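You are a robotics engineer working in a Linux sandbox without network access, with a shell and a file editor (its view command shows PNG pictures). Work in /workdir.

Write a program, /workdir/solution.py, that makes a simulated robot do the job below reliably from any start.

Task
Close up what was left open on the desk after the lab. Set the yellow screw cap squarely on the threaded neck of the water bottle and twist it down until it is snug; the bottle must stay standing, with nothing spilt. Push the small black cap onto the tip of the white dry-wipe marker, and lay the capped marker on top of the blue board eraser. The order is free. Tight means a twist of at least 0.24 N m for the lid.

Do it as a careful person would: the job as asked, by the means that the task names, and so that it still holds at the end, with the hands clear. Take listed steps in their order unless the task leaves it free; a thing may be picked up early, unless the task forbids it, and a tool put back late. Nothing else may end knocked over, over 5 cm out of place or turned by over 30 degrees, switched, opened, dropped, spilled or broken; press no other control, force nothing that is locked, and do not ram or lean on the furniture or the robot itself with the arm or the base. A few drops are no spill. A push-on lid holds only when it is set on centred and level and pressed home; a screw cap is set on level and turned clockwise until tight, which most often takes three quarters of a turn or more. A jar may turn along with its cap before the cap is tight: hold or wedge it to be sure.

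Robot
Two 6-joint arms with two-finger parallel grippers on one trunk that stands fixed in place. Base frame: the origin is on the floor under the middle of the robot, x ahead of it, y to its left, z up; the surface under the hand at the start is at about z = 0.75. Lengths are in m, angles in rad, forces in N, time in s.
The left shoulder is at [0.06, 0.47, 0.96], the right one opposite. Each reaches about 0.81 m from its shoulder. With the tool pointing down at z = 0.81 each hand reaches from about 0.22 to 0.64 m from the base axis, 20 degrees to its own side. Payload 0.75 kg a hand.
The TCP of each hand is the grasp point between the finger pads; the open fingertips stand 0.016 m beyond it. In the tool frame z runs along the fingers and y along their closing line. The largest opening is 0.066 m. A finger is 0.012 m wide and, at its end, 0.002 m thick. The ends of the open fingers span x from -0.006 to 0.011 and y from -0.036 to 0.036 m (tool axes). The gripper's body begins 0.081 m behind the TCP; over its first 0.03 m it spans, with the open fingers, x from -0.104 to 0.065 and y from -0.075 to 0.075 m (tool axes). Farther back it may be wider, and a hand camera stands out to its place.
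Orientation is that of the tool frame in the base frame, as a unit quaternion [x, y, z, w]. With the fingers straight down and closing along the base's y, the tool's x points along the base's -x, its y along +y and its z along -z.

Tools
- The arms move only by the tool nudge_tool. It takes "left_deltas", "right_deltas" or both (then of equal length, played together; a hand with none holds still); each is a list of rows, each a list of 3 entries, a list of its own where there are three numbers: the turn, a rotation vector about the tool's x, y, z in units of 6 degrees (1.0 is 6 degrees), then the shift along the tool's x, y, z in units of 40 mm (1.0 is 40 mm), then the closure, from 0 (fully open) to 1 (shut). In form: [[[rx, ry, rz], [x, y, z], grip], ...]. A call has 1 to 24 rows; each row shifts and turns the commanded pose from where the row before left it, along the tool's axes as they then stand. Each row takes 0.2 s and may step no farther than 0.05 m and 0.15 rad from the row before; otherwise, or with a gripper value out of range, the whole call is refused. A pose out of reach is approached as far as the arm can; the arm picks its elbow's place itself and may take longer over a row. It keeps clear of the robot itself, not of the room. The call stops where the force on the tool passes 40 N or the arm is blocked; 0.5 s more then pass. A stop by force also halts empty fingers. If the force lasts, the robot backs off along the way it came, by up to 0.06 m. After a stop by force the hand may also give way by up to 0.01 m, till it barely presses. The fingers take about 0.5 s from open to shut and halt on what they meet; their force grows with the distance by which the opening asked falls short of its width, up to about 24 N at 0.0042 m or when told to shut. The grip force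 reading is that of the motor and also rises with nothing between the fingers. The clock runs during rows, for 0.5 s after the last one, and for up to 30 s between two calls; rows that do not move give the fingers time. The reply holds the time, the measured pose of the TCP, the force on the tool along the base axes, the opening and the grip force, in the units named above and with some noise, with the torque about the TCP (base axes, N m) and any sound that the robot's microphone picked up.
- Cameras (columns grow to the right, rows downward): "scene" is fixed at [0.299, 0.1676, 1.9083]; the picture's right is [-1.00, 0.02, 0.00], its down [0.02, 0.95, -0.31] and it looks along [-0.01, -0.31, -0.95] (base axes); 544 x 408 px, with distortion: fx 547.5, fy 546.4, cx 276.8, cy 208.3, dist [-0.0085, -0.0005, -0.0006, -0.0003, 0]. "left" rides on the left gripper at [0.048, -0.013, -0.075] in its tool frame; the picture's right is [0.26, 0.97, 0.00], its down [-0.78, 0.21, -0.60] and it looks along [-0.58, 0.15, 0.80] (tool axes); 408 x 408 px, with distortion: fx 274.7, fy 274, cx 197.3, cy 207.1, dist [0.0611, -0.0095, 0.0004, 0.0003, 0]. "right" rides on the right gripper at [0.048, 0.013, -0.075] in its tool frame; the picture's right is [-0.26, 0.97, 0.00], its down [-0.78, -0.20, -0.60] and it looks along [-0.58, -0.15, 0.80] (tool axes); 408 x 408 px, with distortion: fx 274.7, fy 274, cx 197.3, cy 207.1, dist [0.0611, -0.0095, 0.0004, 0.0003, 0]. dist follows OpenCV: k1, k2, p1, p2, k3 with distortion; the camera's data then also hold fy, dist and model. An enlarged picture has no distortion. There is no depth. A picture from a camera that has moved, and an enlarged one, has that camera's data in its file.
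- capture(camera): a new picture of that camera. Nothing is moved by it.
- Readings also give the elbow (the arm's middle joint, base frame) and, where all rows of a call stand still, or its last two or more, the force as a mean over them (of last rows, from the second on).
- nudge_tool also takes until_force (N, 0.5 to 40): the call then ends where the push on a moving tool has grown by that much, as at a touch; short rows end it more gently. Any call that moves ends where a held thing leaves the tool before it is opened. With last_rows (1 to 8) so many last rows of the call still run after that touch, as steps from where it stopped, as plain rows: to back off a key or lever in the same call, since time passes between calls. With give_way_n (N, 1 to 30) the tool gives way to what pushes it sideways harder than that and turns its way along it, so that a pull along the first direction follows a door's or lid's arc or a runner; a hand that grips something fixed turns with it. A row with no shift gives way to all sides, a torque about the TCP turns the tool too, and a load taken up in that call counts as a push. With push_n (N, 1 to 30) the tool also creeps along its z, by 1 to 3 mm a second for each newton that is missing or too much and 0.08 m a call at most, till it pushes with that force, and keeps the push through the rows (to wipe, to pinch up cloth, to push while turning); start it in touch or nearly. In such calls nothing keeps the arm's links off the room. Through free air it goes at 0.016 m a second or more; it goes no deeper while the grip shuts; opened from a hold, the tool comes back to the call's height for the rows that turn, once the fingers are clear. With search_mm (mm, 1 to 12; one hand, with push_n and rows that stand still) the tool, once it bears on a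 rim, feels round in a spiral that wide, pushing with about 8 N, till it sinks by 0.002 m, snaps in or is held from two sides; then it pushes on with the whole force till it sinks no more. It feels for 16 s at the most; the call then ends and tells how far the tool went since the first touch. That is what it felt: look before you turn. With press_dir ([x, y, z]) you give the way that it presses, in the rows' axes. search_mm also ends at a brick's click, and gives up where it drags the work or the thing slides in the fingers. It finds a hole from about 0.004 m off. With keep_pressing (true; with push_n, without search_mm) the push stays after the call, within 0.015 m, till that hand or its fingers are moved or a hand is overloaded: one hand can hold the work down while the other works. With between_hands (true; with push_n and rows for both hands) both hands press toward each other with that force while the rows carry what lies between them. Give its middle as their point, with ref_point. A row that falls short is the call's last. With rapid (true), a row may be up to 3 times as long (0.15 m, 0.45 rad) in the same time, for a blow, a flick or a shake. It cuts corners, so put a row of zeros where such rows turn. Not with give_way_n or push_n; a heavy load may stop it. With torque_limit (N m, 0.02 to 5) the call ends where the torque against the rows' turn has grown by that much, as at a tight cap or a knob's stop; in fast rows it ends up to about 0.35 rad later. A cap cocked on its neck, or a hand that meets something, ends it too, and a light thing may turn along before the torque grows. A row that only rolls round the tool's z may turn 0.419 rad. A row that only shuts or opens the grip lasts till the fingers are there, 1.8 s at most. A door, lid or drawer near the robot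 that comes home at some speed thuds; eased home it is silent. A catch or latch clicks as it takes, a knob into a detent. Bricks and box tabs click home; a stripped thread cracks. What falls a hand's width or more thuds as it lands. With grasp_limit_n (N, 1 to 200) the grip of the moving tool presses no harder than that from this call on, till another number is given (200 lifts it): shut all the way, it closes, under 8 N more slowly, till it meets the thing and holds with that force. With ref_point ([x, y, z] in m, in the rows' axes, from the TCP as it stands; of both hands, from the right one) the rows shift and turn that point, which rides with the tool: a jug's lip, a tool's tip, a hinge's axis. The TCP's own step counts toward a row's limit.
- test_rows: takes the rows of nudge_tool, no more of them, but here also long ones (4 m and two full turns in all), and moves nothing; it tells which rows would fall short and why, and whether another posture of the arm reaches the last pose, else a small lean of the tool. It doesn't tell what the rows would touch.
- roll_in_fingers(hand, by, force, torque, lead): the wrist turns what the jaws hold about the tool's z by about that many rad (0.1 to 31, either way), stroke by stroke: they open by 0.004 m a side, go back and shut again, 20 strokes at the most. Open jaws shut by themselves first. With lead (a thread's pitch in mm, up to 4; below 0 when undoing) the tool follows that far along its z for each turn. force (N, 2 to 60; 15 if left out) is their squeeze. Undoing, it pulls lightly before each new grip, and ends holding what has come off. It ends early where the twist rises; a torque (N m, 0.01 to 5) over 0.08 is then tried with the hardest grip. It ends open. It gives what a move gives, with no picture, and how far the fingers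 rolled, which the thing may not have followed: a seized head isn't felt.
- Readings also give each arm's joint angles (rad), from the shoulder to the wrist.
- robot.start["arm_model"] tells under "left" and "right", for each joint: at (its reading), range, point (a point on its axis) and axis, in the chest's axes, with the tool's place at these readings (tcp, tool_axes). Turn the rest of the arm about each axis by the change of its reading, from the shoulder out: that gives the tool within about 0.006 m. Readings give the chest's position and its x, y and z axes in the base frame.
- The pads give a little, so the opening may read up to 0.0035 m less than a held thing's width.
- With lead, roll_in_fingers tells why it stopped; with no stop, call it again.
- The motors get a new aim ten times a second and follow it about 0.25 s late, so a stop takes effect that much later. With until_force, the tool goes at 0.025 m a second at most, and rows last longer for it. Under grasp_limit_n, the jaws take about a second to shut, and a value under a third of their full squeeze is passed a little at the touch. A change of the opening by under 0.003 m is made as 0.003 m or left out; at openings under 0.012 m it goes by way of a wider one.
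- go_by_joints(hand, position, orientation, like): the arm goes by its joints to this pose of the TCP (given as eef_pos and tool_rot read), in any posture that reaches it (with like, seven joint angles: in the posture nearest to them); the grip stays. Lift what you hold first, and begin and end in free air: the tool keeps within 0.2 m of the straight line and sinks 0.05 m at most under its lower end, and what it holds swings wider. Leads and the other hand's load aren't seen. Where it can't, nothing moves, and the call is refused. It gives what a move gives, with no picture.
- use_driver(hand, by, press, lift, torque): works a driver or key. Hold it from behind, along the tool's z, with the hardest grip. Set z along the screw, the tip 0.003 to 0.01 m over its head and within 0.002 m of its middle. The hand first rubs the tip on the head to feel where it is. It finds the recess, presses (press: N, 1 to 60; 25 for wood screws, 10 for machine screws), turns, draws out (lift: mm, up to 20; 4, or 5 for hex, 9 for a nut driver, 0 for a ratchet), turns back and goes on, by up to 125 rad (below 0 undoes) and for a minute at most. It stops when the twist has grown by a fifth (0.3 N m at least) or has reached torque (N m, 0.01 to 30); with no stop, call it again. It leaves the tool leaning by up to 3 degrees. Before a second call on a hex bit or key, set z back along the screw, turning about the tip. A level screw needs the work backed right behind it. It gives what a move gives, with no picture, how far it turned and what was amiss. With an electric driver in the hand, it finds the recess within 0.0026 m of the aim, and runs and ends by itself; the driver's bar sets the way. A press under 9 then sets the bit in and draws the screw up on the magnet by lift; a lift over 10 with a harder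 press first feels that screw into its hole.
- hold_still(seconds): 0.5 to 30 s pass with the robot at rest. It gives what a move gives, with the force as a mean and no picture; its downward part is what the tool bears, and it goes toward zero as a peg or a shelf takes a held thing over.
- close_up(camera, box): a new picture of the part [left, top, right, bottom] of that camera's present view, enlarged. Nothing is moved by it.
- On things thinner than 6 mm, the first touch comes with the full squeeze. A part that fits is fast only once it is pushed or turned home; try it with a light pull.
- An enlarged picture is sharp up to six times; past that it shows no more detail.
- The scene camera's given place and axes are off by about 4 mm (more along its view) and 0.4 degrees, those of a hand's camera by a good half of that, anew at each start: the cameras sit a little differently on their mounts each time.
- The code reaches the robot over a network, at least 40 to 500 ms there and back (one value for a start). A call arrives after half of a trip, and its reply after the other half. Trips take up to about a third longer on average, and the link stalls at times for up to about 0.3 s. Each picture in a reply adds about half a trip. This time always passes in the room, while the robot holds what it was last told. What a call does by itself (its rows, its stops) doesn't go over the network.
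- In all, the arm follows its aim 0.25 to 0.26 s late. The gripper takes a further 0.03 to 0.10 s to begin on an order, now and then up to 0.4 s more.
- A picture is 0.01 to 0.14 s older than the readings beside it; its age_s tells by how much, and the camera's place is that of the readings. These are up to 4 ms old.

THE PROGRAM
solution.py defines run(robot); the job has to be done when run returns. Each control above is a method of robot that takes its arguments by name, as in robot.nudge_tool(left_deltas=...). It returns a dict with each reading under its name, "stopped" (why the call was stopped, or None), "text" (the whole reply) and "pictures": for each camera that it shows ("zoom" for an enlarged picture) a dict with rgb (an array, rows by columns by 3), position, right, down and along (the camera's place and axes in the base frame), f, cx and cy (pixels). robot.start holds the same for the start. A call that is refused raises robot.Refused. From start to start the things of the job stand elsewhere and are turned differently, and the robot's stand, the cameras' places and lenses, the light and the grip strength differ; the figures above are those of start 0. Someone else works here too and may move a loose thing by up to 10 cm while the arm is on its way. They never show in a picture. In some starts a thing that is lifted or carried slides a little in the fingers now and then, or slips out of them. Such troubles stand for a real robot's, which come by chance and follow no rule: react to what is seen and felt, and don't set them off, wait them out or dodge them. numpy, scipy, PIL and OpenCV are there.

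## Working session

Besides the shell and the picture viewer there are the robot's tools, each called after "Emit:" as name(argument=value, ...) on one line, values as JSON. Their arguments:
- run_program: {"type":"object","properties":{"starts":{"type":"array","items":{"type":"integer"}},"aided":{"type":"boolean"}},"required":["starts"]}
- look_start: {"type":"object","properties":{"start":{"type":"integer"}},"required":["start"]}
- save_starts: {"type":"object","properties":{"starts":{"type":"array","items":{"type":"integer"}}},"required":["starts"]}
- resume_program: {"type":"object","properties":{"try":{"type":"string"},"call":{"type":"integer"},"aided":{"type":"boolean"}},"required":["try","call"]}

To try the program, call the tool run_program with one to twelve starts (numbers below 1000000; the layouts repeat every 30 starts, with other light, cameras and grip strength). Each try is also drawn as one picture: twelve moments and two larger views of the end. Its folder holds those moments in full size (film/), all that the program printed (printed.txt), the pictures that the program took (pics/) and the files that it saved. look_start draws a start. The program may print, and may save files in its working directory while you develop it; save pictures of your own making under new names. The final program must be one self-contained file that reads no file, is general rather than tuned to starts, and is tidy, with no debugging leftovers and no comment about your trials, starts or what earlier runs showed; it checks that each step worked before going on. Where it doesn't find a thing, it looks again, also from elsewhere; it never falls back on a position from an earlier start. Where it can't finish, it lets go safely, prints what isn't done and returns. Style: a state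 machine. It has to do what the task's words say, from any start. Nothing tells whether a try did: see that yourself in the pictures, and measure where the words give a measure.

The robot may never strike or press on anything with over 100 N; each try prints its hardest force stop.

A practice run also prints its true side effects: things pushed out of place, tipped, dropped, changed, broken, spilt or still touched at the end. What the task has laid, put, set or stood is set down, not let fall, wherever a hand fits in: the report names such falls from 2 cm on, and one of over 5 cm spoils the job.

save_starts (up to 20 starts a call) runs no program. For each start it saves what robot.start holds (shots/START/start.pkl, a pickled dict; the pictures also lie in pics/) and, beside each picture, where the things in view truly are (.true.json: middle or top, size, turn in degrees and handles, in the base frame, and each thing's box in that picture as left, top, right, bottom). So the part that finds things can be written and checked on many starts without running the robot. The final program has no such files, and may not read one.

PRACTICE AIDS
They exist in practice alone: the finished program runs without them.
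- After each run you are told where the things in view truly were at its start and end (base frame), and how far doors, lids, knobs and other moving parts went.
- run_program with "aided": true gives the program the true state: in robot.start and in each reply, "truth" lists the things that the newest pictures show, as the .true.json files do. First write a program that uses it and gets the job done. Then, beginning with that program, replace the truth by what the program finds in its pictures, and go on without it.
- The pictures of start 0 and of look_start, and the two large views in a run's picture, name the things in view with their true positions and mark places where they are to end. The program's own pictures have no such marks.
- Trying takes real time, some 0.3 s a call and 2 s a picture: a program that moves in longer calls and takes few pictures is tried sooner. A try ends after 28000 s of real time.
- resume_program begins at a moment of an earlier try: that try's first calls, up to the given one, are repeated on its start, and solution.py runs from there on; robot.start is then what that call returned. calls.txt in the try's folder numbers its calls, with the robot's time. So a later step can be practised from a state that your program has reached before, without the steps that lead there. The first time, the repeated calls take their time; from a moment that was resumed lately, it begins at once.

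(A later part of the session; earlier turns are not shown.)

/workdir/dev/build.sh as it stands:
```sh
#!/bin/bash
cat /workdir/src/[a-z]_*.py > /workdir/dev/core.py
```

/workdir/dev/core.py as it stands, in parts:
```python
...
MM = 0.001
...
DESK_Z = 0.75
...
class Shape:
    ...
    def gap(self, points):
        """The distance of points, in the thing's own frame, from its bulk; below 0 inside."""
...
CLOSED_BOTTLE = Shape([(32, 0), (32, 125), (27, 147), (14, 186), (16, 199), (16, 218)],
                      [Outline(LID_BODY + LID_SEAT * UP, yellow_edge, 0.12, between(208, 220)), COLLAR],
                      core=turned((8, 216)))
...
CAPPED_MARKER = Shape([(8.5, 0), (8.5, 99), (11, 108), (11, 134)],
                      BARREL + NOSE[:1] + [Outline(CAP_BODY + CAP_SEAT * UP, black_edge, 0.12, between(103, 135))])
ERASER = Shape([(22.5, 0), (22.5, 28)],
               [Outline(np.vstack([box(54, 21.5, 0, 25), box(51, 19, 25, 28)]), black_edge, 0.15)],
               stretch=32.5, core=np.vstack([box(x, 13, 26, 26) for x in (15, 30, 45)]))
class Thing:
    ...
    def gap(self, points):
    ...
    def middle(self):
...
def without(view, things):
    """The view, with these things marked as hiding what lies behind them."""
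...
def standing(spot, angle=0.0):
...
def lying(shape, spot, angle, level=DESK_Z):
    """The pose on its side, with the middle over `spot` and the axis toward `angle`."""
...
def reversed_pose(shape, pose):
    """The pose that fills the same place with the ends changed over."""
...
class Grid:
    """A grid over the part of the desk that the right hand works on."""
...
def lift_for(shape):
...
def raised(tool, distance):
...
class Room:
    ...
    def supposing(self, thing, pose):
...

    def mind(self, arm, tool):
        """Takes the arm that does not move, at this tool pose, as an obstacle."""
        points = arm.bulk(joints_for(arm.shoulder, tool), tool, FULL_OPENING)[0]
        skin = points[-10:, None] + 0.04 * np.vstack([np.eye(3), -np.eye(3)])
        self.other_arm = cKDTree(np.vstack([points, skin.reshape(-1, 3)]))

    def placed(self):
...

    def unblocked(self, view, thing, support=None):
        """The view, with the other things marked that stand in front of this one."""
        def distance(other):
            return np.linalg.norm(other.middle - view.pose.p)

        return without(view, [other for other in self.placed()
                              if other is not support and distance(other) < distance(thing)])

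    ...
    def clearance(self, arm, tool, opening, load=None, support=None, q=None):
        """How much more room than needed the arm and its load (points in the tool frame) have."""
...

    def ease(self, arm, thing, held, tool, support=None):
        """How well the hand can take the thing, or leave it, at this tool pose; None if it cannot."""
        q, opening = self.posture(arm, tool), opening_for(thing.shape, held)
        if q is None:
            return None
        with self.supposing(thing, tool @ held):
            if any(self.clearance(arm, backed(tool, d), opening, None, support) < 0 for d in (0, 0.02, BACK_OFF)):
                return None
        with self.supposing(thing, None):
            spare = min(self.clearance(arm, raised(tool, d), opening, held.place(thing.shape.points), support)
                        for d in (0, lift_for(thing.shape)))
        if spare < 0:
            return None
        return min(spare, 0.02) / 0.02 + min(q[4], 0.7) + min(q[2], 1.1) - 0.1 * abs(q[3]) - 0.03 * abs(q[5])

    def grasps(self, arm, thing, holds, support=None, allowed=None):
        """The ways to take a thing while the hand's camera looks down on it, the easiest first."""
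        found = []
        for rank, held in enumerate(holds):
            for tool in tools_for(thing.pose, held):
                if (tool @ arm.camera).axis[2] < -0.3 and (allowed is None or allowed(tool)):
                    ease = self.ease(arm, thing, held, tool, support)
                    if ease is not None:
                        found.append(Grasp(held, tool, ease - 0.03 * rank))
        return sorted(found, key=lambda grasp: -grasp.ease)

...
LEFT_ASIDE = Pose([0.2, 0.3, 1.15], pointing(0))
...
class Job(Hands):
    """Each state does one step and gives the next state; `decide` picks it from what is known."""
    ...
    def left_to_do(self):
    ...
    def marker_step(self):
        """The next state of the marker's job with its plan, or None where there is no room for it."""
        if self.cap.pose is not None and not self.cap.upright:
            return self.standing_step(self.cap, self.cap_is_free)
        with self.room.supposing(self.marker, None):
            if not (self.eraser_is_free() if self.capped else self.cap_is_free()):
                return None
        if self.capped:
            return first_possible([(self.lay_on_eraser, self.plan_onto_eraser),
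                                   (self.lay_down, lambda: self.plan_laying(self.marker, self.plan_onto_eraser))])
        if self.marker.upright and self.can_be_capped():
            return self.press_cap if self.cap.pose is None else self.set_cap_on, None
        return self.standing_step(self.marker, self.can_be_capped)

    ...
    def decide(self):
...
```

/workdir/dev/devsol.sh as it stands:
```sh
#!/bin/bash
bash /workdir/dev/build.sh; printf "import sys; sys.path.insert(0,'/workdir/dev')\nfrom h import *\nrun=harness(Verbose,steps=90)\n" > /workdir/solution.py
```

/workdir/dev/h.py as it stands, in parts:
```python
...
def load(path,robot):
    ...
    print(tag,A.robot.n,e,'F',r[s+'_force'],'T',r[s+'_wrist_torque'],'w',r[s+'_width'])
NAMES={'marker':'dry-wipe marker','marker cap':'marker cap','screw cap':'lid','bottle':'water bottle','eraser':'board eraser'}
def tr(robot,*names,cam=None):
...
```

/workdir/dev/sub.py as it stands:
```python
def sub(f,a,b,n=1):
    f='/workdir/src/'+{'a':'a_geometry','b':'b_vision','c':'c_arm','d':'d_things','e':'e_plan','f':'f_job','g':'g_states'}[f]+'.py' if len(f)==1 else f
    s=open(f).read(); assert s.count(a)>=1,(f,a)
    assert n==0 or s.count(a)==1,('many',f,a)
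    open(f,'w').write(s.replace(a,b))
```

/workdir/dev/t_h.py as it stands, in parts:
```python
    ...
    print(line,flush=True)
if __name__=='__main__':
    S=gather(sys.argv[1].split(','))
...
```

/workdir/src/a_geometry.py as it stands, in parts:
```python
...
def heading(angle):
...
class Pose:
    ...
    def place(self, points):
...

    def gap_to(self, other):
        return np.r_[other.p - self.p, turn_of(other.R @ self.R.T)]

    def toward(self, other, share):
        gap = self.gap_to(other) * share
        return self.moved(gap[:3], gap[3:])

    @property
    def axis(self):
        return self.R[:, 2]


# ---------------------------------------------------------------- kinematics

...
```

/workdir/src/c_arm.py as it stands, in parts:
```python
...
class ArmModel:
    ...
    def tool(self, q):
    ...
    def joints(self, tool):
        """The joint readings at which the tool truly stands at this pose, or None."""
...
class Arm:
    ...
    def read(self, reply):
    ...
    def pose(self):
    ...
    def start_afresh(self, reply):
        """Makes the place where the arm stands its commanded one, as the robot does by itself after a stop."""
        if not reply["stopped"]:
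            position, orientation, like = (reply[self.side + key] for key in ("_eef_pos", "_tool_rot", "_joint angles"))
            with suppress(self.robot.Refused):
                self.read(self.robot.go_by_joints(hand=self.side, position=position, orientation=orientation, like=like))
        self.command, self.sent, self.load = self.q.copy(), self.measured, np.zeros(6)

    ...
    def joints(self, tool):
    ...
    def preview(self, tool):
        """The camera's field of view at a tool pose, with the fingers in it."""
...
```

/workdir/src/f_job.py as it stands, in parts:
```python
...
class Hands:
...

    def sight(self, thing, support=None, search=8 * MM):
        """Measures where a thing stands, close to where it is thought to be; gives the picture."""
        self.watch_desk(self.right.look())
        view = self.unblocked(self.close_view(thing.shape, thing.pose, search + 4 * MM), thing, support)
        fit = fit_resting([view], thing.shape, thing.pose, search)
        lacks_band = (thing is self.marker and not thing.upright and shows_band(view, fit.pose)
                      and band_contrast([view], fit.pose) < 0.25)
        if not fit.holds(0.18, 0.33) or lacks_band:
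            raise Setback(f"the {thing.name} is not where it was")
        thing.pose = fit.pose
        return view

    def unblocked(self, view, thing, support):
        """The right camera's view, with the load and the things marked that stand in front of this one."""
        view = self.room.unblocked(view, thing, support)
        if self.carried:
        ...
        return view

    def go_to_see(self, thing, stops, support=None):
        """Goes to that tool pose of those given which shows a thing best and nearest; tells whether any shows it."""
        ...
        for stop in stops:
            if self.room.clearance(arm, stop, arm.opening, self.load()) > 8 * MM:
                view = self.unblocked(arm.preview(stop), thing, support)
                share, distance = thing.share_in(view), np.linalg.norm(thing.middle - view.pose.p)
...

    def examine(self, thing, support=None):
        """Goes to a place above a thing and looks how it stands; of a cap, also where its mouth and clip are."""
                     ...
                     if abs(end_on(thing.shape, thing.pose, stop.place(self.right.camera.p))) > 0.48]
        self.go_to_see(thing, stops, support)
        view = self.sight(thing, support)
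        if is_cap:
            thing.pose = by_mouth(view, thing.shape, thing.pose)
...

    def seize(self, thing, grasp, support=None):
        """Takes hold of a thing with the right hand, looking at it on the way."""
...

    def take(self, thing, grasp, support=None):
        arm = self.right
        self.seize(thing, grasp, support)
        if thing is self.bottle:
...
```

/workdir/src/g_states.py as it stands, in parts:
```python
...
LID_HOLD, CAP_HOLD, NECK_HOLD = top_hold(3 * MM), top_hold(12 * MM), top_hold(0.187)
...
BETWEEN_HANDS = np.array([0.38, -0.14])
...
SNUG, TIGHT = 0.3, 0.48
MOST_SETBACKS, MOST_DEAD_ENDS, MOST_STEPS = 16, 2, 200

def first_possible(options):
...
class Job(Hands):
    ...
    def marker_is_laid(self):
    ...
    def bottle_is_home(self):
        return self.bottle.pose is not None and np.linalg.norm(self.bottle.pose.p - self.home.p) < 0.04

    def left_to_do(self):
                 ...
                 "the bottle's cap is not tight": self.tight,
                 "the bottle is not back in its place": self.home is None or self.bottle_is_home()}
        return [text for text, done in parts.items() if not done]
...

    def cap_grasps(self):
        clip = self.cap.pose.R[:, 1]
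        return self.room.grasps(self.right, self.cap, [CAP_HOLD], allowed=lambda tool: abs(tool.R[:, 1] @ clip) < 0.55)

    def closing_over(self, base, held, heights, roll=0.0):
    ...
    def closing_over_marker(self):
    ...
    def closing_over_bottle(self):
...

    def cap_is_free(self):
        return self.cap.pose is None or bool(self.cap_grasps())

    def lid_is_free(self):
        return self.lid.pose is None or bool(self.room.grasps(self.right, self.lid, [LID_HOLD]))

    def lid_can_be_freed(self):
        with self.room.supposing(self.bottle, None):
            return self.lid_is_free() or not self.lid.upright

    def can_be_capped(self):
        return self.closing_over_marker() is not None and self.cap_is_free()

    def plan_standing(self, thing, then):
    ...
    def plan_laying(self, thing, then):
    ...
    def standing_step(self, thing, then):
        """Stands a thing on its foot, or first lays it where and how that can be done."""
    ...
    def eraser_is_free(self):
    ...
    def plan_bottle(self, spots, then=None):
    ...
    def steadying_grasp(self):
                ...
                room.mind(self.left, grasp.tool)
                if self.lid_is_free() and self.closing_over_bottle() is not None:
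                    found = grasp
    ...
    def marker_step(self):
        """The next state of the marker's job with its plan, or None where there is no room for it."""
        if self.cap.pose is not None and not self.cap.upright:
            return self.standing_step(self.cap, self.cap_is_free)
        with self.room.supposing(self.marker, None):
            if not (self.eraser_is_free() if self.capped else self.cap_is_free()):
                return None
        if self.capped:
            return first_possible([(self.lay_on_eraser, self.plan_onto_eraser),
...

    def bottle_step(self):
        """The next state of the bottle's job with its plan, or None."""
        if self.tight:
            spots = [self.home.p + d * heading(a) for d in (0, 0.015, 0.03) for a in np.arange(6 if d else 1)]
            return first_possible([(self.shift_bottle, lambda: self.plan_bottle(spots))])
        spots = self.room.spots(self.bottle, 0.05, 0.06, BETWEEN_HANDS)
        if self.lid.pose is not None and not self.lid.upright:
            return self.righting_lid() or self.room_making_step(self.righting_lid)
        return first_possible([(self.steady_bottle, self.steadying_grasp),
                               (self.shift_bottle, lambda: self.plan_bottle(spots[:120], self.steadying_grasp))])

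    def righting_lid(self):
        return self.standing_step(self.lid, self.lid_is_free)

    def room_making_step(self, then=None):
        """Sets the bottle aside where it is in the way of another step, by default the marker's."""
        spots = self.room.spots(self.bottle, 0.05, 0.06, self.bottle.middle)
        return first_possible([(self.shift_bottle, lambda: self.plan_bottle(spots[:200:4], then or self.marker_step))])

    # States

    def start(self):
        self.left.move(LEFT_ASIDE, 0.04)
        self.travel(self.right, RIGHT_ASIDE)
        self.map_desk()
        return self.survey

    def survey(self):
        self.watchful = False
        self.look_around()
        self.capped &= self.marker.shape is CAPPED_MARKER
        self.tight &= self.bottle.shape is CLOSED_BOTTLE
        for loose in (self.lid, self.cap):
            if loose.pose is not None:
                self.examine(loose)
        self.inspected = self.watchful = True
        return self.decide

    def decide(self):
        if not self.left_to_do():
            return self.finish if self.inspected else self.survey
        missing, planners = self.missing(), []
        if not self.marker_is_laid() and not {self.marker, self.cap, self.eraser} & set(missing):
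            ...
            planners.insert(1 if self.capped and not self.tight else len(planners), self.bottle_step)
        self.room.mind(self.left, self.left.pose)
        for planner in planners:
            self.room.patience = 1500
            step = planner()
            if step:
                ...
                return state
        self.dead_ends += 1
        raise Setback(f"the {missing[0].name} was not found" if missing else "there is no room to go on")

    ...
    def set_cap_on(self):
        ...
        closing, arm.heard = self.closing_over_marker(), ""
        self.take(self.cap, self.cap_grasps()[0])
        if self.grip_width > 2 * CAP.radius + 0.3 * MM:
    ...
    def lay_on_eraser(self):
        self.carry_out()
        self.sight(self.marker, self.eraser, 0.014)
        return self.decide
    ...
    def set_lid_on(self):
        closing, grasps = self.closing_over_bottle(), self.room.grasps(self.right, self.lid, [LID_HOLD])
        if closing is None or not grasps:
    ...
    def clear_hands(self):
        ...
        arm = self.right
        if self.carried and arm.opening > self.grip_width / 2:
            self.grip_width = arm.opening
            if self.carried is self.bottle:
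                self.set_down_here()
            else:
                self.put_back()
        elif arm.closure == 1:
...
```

```bash
cd /workdir/dev; cat > ed2.py <<'E'
from sub import sub
sub('c','''            position, orientation, like = (reply[self.side + key] for key in ("_eef_pos", "_tool_rot", "_joint angles"))
            with suppress(self.robot.Refused):
                self.read(self.robot.go_by_joints(hand=self.side, position=position, orientation=orientation, like=like))
''','''            place, turned_by, angles = (reply[self.side + key] for key in ("_eef_pos", "_tool_rot", "_joint angles"))
            with suppress(self.robot.Refused):
                self.read(self.robot.go_by_joints(hand=self.side, position=place, orientation=turned_by, like=angles))
''')
sub('g','''        if self.carried and arm.opening > self.grip_width / 2:
''','''        if self.carried is self.bottle:
            self.bottle.pose = standing((arm.pose @ self.held).p)
        if self.carried and arm.opening > self.grip_width / 2:
''')
# support
sub('e','''    def unblocked(self, view, thing, support=None):
''','''    def support_of(self, thing):
        """What a thing lies on, if that is not the desk."""
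        is_raised = thing.lies and thing.middle[2] > DESK_Z + ERASER.length
        return next((other for other in self.placed() if is_raised and other.shape is ERASER), None)

    def unblocked(self, view, thing):
''')
sub('e','''if other is not support and distance(other) < distance(thing)])''','''if other is not self.support_of(thing) and distance(other) < distance(thing)])''')
sub('e','''    def grasps(self, arm, thing, holds, support=None, allowed=None):''','''    def grasps(self, arm, thing, holds, allowed=None):''')
sub('e','''                    ease = self.ease(arm, thing, held, tool, support)
                    if ease is not None:
                        found''','''                    ease = self.ease(arm, thing, held, tool, self.support_of(thing))
                    if ease is not None:
                        found''')
sub('f','def sight(self, thing, support=None, search=8 * MM):','def sight(self, thing, search=8 * MM):')
sub('f','search + 4 * MM), thing, support)','search + 4 * MM), thing)')
sub('f','def unblocked(self, view, thing, support):','def unblocked(self, view, thing):')
sub('f','view = self.room.unblocked(view, thing, support)','view = self.room.unblocked(view, thing)')
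sub('f','def go_to_see(self, thing, stops, support=None):','def go_to_see(self, thing, stops):')
sub('f','self.unblocked(arm.preview(stop), thing, support)','self.unblocked(arm.preview(stop), thing)')
sub('f','def examine(self, thing, support=None):','def examine(self, thing):')
sub('f','''        self.go_to_see(thing, stops, support)
        view = self.sight(thing, support)''','''        self.go_to_see(thing, stops)
        view = self.sight(thing)''')
sub('f','def seize(self, thing, grasp, support=None):','def seize(self, thing, grasp):')
sub('f','''                self.sight(thing, support)
''','''                self.sight(thing)
''')
sub('f','def take(self, thing, grasp, support=None):','def take(self, thing, grasp):')
sub('f','self.seize(thing, grasp, support)','self.seize(thing, grasp)')
sub('g','self.sight(self.marker, self.eraser, 0.014)','self.sight(self.marker, search=0.014)')
# planners
sub('g','''        if self.cap.pose is not None and not self.cap.upright:
            return self.standing_step(self.cap, self.cap_is_free)
''','''        if self.cap.toppled:
            return self.righting_step(self.cap)
''')
s=open('/workdir/src/g_states.py').read()
a=s.index('    def bottle_step(self):'); b=s.index('    # States')
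s=s[:a]+'''    def bottle_step(self):
        """The next state of the bottle's job with its plan, or None."""
        spots = self.room.spots(self.bottle, 0.05, 0.06, BETWEEN_HANDS)
        return first_possible([(self.steady_bottle, self.steadying_grasp),
                               (self.shift_bottle, lambda: self.plan_bottle(spots[:120], self.steadying_grasp))])

    def homing_step(self):
        spots = [self.home.p + d * heading(a) for d in (0, 0.015, 0.03) for a in np.arange(6 if d else 1)]
        return first_possible([(self.shift_bottle, lambda: self.plan_bottle(spots))])

    def righting_step(self, loose):
        return self.standing_step(loose, lambda: self.is_free(loose))

    def aside_step(self, thing, then):
        """Sets the bottle or the marker aside, if that makes `then` possible."""
        if thing.pose is None or not self.room.without(thing, then):
            return None
        self.room.patience = PATIENCE
        if thing is self.marker:
            return first_possible([(self.lay_down, lambda: self.plan_laying(thing, then))])
        spots = self.room.spots(thing, 0.05, 0.06, thing.middle)
        return first_possible([(self.shift_bottle, lambda: self.plan_bottle(spots[:200:4], then))])

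    def freeing_step(self, loose):
        """Sets aside the bottle, the marker, or both in turn, where they keep the hand from a loose cap."""
        def is_at_hand():
            return self.righting_step(loose) if loose.toppled else self.is_free(loose)

        def is_at_hand_without_marker():
            return self.room.without(self.marker, is_at_hand)

        if is_at_hand():
            return None
        if is_at_hand_without_marker():
            return self.aside_step(self.marker, is_at_hand) or self.aside_step(self.bottle, is_at_hand)
        return self.aside_step(self.bottle, is_at_hand) or self.aside_step(self.bottle, is_at_hand_without_marker)

    def planners(self):
        """The ways to go on, in the order in which they are tried."""
        missing = set(self.missing())
        for_marker = not self.marker_is_laid() and not {self.marker, self.cap, self.eraser} & missing
        for_bottle = not self.tight and not {self.bottle, self.lid} & missing
        can_screw = for_bottle and not self.lid.toppled
        goes_home = self.tight or self.dead_ends == MOST_DEAD_ENDS
        ways = [(for_bottle and self.lid.toppled, lambda: self.righting_step(self.lid)),
                (for_marker, self.marker_step),
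                (can_screw and self.capped, self.bottle_step),
                (for_marker, lambda: self.aside_step(self.bottle, self.marker_step)),
                (can_screw and not self.capped, self.bottle_step),
                (for_marker, lambda: self.freeing_step(self.cap)),
                (for_bottle, lambda: self.freeing_step(self.lid)),
                (goes_home and self.bottle not in missing and not self.bottle_is_home(), self.homing_step)]
        return [planner for applies, planner in ways if applies]

'''+s[b:]
a=s.index('        missing, planners = self.missing(), []'); b=s.index('        self.room.mind(self.left, self.left.pose)\n        for planner in planners:')
s=s[:a]+s[b:]
open('/workdir/src/g_states.py','w').write(s)
sub('g','''        for planner in planners:
            self.room.patience = 1500
''','''        for planner in self.planners():
            self.room.patience = PATIENCE
''')
sub('g','''        self.dead_ends += 1
''','''        self.dead_ends, missing = self.dead_ends + 1, self.missing()
''')
sub('g','MOST_SETBACKS, MOST_DEAD_ENDS, MOST_STEPS = 16, 2, 200','MOST_SETBACKS, MOST_DEAD_ENDS, MOST_STEPS, PATIENCE = 16, 2, 200, 1500')
sub('g','''        return self.bottle.pose is not None and np.linalg.norm(self.bottle.pose.p - self.home.p) < 0.04
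''','''        bottle = self.bottle.pose
        return self.home is None or bottle is not None and np.linalg.norm(bottle.p - self.home.p) < 0.04
''')
sub('g','self.home is None or self.bottle_is_home()}','self.bottle_is_home()}')
sub('g','''    def cap_is_free(self):
        return self.cap.pose is None or bool(self.cap_grasps())

    def lid_is_free(self):
        return self.lid.pose is None or bool(self.room.grasps(self.right, self.lid, [LID_HOLD]))

    def lid_can_be_freed(self):
        with self.room.supposing(self.bottle, None):
            return self.lid_is_free() or not self.lid.upright

    def can_be_capped(self):
        return self.closing_over_marker() is not None and self.cap_is_free()
''','''    def is_free(self, loose):
        """Whether the hand can take a cap from above, unless it is on already."""
        return loose.pose is None or bool(self.top_grasps(loose))

    def lid_can_be_freed(self):
        return self.lid.toppled or self.room.without(self.bottle, lambda: self.is_free(self.lid))

    def can_be_capped(self):
        return self.closing_over_marker() is not None and self.is_free(self.cap)
''')
sub('g','''    def cap_grasps(self):
        clip = self.cap.pose.R[:, 1]
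        return self.room.grasps(self.right, self.cap, [CAP_HOLD], allowed=lambda tool: abs(tool.R[:, 1] @ clip) < 0.55)
''','''    def top_grasps(self, loose):
        """The ways to take an upright cap from above; the marker's not by its clip."""
        if loose is self.lid:
            return self.room.grasps(self.right, loose, [LID_HOLD])
        clip = loose.pose.R[:, 1]
        return self.room.grasps(self.right, loose, [CAP_HOLD], allowed=lambda tool: abs(tool.R[:, 1] @ clip) < 0.55)
''')
sub('g','if self.lid_is_free() and self.closing_over_bottle()','if self.is_free(self.lid) and self.closing_over_bottle()')
sub('g','''        with self.room.supposing(self.marker, None):
            if not (self.eraser_is_free() if self.capped else self.cap_is_free()):
                return None
''','''        if not self.room.without(self.marker, self.eraser_is_free if self.capped else lambda: self.is_free(self.cap)):
            return None
''')
sub('g','self.take(self.cap, self.cap_grasps()[0])','self.take(self.cap, self.top_grasps(self.cap)[0])')
sub('g','self.closing_over_bottle(), self.room.grasps(self.right, self.lid, [LID_HOLD])','self.closing_over_bottle(), self.top_grasps(self.lid)')
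sub('e','''    def mind(self, arm, tool):''','''    def without(self, thing, question):
        """The answer to a question if the thing were not there."""
        with self.supposing(thing, None):
            return question()

    def mind(self, arm, tool):''')
sub('d','''    @property
    def lies(self):''','''    @property
    def toppled(self):
        return self.pose is not None and not self.upright

    @property
    def lies(self):''')
E
python ed2.py; bash build.sh; python lint.py; grep -n "support" ../src/f_job.py ../src/g_states.py; ls ../runs/032_start76/snap*
```

```text
once: ['__matmul__']
never read: []
beside_clip {'eye'}
is_yellow {'wood'}
is_blue {'wood'}
../src/f_job.py:267:    def put(self, goal, closing, support=None):
../src/f_job.py:268:        """Carries the thing to a goal pose, on the desk or on a support, and sets it down there."""
../src/f_job.py:270:        if support is not None:
../src/f_job.py:271:            on_support, over = support.pose.inverse() @ goal, tool_for(goal, self.held, closing)
../src/f_job.py:273:            if self.go_to_see(support, [over.moved([x, y, z]) for x in aside for y in aside for z in (lift, 0.1)]):
../src/f_job.py:274:                self.sight(support)
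../src/f_job.py:275:            goal = support.pose @ on_support
../src/f_job.py:280:        if self.room.clearance(arm, tool, arm.opening, None, support, arm.joints(tool)) < -4 * MM:
../src/g_states.py:270:        thing, grasp, goal, tool, support = self.plan
../src/g_states.py:272:        self.put(goal, tool.R[:, 1], support)
../runs/032_start76/snap_0.pkl
../runs/032_start76/snap_122.pkl
../runs/032_start76/snap_154.pkl
../runs/032_start76/snap_195.pkl
../runs/032_start76/snap_20.pkl
../runs/032_start76/snap_214.pkl
../runs/032_start76/snap_249.pkl
../runs/032_start76/snap_283.pkl
../runs/032_start76/snap_317.pkl
../runs/032_start76/snap_338.pkl
../runs/032_start76/snap_350.pkl
../runs/032_start76/snap_416.pkl
../runs/032_start76/snap_443.pkl
../runs/032_start76/snap_46.pkl
../runs/032_start76/snap_461.pkl
../runs/032_start76/snap_471.pkl
../runs/032_start76/snap_482.pkl
../runs/032_start76/snap_492.pkl
../runs/032_start76/snap_502.pkl
../runs/032_start76/snap_6.pkl
../runs/032_start76/snap_67.pkl
../runs/032_start76/snap_82.pkl
```

```bash
cd /workdir/dev; nproc; cat > t_plan.py <<'E'
import sys,glob,re,time,io
from h import *
from multiprocessing import Pool
class Fake:
    class Refused(Exception): pass
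def get(run,call):
    d,name,start=load(f'/workdir/runs/{run}/snap_{call}.pkl',Fake())
    job=Job.__new__(Job); vars(job).update(d); return job
def simulate(job,limit=24):
    seq=[]
    for i in range(limit):
        if not job.left_to_do(): return True,seq
        try: st=job.decide().__name__
        except Setback as e:
            seq.append('DEAD')
            if job.dead_ends>MOST_DEAD_ENDS: return False,seq
            job.dead_ends=max(job.dead_ends,MOST_DEAD_ENDS); continue
        p=job.plan
        if isinstance(p,Transfer):
            if p.thing is job.bottle: job.home=job.home or p.thing.pose
            seq.append(st+':'+p.thing.name.replace('screw cap','lid').replace('marker cap','cap')); p.thing.pose=p.goal
        else:
            seq.append(st)
            if st in('set_cap_on','press_cap'): job.cap.pose=None; job.marker.shape=CAPPED_MARKER; job.capped=True
            if st=='steady_bottle': job.home=job.home or job.bottle.pose; job.lid.pose=None; job.bottle.shape=CLOSED_BOTTLE; job.tight=True
    return False,seq
def snaps(run,state):
    return [int(m) for m in re.findall(r'== %s call (\d+)'%state,open(f'/workdir/runs/{run}/out.txt').read())]
def case(a):
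    run,state,seed=a; rng=np.random.default_rng(seed)
    job=get(run,snaps(run,state)[0]); job.left.q=job.left.model.joints(LEFT_ASIDE)
    t=job.lid if state=='steady_bottle' else job.cap if state=='set_cap_on' else job.marker
    base=(job.bottle if t is job.lid else job.marker if t is job.cap else job.eraser).pose.p; o=t.pose.p
    for k in range(1000):
        spot=o+rng.uniform(0.1,1)*(base-o)+rng.normal(0,0.04,3); kind=rng.integers(3) if t is not job.marker else 2
        pose=[standing(spot,rng.uniform(0,7)),reversed_pose(t.shape,standing(spot)),lying(t.shape,spot,rng.uniform(0,7))][kind]
        t.pose=None
        if job.room.gap(pose.place(t.shape.points),arms=False).min()>0.001 and Grid.read(job.room.bare,pose.p)[0]>0.01: break
    t.pose=pose; t0=time.time()
    with job.room.supposing(t,None): near=sorted((round(o.gap(pose.place(t.shape.points)).min()*1e3),o.name) for o in job.room.placed())[:2]
    ok,seq=simulate(job)
    return f'{"ok  " if ok else "FAIL"} {run} {seed} {t.name} {["up","down","lying"][kind]} {t.middle[:2].round(3) if t.pose is not None and not ok else ""} {near} {time.time()-t0:.0f}s '+' '.join(seq)
if __name__=='__main__':
    if sys.argv[1]=='one':
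        t0=time.time(); print(simulate(get(sys.argv[2],int(sys.argv[3]))),time.time()-t0)
    else:
        runs=[d.split('/')[-1] for d in sorted(glob.glob('/workdir/runs/03[12]*')) if d.split('start')[1] not in('79','45')]
        n=int(sys.argv[2])
        with Pool(int(sys.argv[3])) as p:
            for r in p.imap(case,[(runs[k%len(runs)],sys.argv[1],k) for k in range(n)]): print(r,flush=True)
E
python t_plan.py one 032_start76 482
```

```text
2
(False, ['shift_bottle:bottle', 'DEAD', 'shift_bottle:bottle', 'DEAD', 'DEAD']) 2.5848004817962646
```

```bash
cd /workdir/dev; cat > ed3.py <<'E'
from sub import sub
sub('e','''    def ease(self, arm, thing, held, tool, support=None):
        """How well the hand can take the thing, or leave it, at this tool pose; None if it cannot."""
''','''    def ease(self, arm, thing, held, tool, support=None, taking=False):
        """How well the hand can leave the thing, or take it, at this tool pose; None if it cannot."""
''')
sub('e','''        with self.supposing(thing, None):
            spare = min(self.clearance(arm, raised(tool, d), opening, held.place(thing.shape.points), support)
                        for d in (0, lift_for(thing.shape)))
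''','''        load = None if taking else held.place(thing.shape.points)
        with self.supposing(thing, None):
            spare = min(self.clearance(arm, raised(tool, d), opening, load, support) for d in (0, lift_for(thing.shape)))
''')
sub('e','self.ease(arm, thing, held, tool, self.support_of(thing))','self.ease(arm, thing, held, tool, self.support_of(thing), taking=True)')
E
python ed3.py; bash build.sh; python lint.py;python t_plan.py one 032_start76 482; timeout 500 python t_plan.py steady_bottle 45 2
```

```text
once: ['__matmul__']
never read: []
beside_clip {'eye'}
is_yellow {'wood'}
is_blue {'wood'}
e_plan.py 181             spare = min(self.clearance(arm, raised(tool, d), opening, load, support) for d in (0, lift_for(thing.shape)))
(True, ['shift_bottle:bottle', 'lay_down:marker', 'lay_down:lid', 'stand_up:lid', 'lay_on_eraser:marker', 'shift_bottle:bottle', 'steady_bottle', 'shift_bottle:bottle']) 2.5293421745300293
ok   031_start21 0 screw cap up  [(13, 'bottle'), (69, 'eraser')] 1s shift_bottle:bottle steady_bottle shift_bottle:bottle
ok   031_start32 1 screw cap up  [(22, 'bottle'), (81, 'eraser')] 1s shift_bottle:bottle steady_bottle shift_bottle:bottlemultiprocessing.pool.RemoteTraceback: 
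"""
Traceback (most recent call last):
  File "/workdir/dev/t_plan.py", line 41, in case
    ok,seq=simulate(job)
           ~~~~~~~~^^^^^
  File "/workdir/dev/t_plan.py", line 13, in simulate
    try: st=job.decide().__name__
            ~~~~~~~~~~^^
  File "/workdir/dev/core.py", line 2106, in decide
    step = planner()
  File "/workdir/dev/core.py", line 2071, in <lambda>
    ways = [(for_bottle and self.lid.toppled, lambda: self.righting_step(self.lid)),
                                                      ~~~~~~~~~~~~~~~~~~^^^^^^^^^^
  File "/workdir/dev/core.py", line 2038, in righting_step
    return self.standing_step(loose, lambda: self.is_free(loose))
           ~~~~~~~~~~~~~~~~~~^^^^^^^^^^^^^^^^^^^^^^^^^^^^^^^^^^^^
  File "/workdir/dev/core.py", line 1969, in standing_step
    return first_possible([(self.stand_up, stand), (self.lay_down, lambda: self.plan_laying(thing, stand))])
  File "/workdir/dev/core.py", line 1870, in first_possible
    plan = planner()
  File "/workdir/dev/core.py", line 1969, in <lambda>
    return first_possible([(self.stand_up, stand), (self.lay_down, lambda: self.plan_laying(thing, stand))])
                                                                           ~~~~~~~~~~~~~~~~^^^^^^^^^^^^^^
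  File "/workdir/dev/core.py", line 1962, in plan_laying
    return self.room.transfer(self.right, thing, self.laying_grasps(thing), goals, then=then)
           ~~~~~~~~~~~~~~~~~~^^^^^^^^^^^^^^^^^^^^^^^^^^^^^^^^^^^^^^^^^^^^^^^^^^^^^^^^^^^^^^^^
  File "/workdir/dev/core.py", line 1411, in transfer
    if not options or (then is not None and not then()):
                                                ~~~~^^
  File "/workdir/dev/core.py", line 1967, in stand
    return self.plan_standing(thing, then)
           ~~~~~~~~~~~~~~~~~~^^^^^^^^^^^^^
  File "/workdir/dev/core.py", line 1953, in plan_standing
    return self.room.transfer(self.right, thing, grasps, [standing(spot) for spot in spots[:60:2]], then=then)
           ~~~~~~~~~~~~~~~~~~^^^^^^^^^^^^^^^^^^^^^^^^^^^^^^^^^^^^^^^^^^^^^^^^^^^^^^^^^^^^^^^^^^^^^^^^^^^^^^^^^
  File "/workdir/dev/core.py", line 1415, in transfer
    if self.route(arm, raised(grasp.tool, lift), raised(tool, lift), width_in(thing.shape, grasp.held),
       ~~~~~~~~~~^^^^^^^^^^^^^^^^^^^^^^^^^^^^^^^^^^^^^^^^^^^^^^^^^^^^^^^^^^^^^^^^^^^^^^^^^^^^^^^^^^^^^^
  File "/workdir/dev/core.py", line 1468, in route
    self.last_detour = points if level else self.last_detour
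                                            ^^^^^^^^^^^^^^^^
AttributeError: 'Room' object has no attribute 'last_detour'
"""

The above exception was the direct cause of the following exception:

Traceback (most recent call last):
  File "/workdir/dev/t_plan.py", line 50, in <module>
    for r in p.imap(case,[(runs[k%len(runs)],sys.argv[1],k) for k in range(n)]): print(r,flush=True)
             ~~~~~~^^^^^^^^^^^^^^^^^^^^^^^^^^^^^^^^^^^^^^^^^^^^^^^^^^^^^^^^^^^^
AttributeError: 'Room' object has no attribute 'last_detour'
```

```bash
cd /workdir/dev; python - <<'E'
from sub import sub
sub('e','''            spare = min(self.clearance(arm, raised(tool, d), opening, load, support) for d in (0, lift_for(thing.shape)))
''','''            spare = min(self.clearance(arm, raised(tool, d), opening, load, support)
                        for d in (0, lift_for(thing.shape)))
''')
sub('/workdir/dev/t_plan.py',"vars(job).update(d); return job","vars(job).update(d); job.room.last_detour=[]; return job")
E
bash build.sh; timeout 570 python t_plan.py steady_bottle 90 2 > o1.txt; sed 's/_bottle:bottle//g; s/screw cap//' o1.txt | cut -c1-190 | grep -c ^ok;  sed 's/_bottle:bottle//g; s/screw cap//' o1.txt | cut -c1-190 | grep -v ^ok; grep -c . o1.txt
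```

```text
82
FAIL 032_start52 12  down [ 0.33 -0.21] [(7, 'eraser'), (29, 'marker')] 1s DEAD shift DEAD DEAD
FAIL 031_start33 34  up [ 0.21 -0.19] [(122, 'eraser'), (144, 'marker')] 11s DEAD shift DEAD DEAD
FAIL 031_start67 39  lying [ 0.32 -0.2 ] [(15, 'eraser'), (23, 'marker')] 1s DEAD shift DEAD DEAD
FAIL 032_start47 41  lying [ 0.28 -0.26] [(15, 'eraser'), (32, 'marker')] 1s DEAD shift DEAD DEAD
FAIL 032_start76 46  down [ 0.37 -0.14] [(7, 'eraser'), (10, 'bottle')] 1s DEAD shift DEAD DEAD
FAIL 031_start35 67  lying [ 0.3  -0.21] [(13, 'eraser'), (28, 'marker')] 1s DEAD shift DEAD DEAD
FAIL 031_start39 85  up [ 0.21 -0.32] [(92, 'eraser'), (101, 'marker')] 11s DEAD shift DEAD DEAD
FAIL 032_start47 89  lying [ 0.32 -0.17] [(4, 'eraser'), (19, 'bottle')] 1s DEAD shift DEAD DEAD
90
```

```bash
cd /workdir/dev; for s in set_cap_on lay_on_eraser; do timeout 280 python t_plan.py $s 45 2 > o1.txt; grep -c ^ok o1.txt;  sed 's/_bottle:bottle//g; s/marker cap//' o1.txt | cut -c1-230 | grep -v ^ok; grep -c . o1.txt; done
```

```text
43
FAIL 032_start50 27  lying [ 0.36 -0.23] [(7, 'eraser'), (50, 'marker')] 59s DEAD DEAD
FAIL 031_start67 39  lying [ 0.49 -0.24] [(9, 'eraser'), (102, 'marker')] 1s shift steady_bottle shift DEAD DEAD
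45
42
FAIL 032_start47 9 marker lying [ 0.3  -0.25] [(9, 'eraser'), (39, 'screw cap')] 1s shift steady_bottle shift DEAD DEAD
FAIL 031_start39 21 marker lying [ 0.21 -0.14] [(11, 'eraser'), (89, 'screw cap')] 1s shift steady_bottle shift DEAD DEAD
FAIL 032_start50 27 marker lying [ 0.36 -0.23] [(15, 'eraser'), (24, 'bottle')] 22s DEAD DEAD
45
```

```bash
cd /workdir; bash dev/devsol.sh; cd dev; python lint.py; cat ../solution.py
```

```text
once: ['__matmul__']
never read: []
beside_clip {'eye'}
is_yellow {'wood'}
is_blue {'wood'}
import sys; sys.path.insert(0,'/workdir/dev')
from h import *
run=harness(Verbose,steps=90)
```

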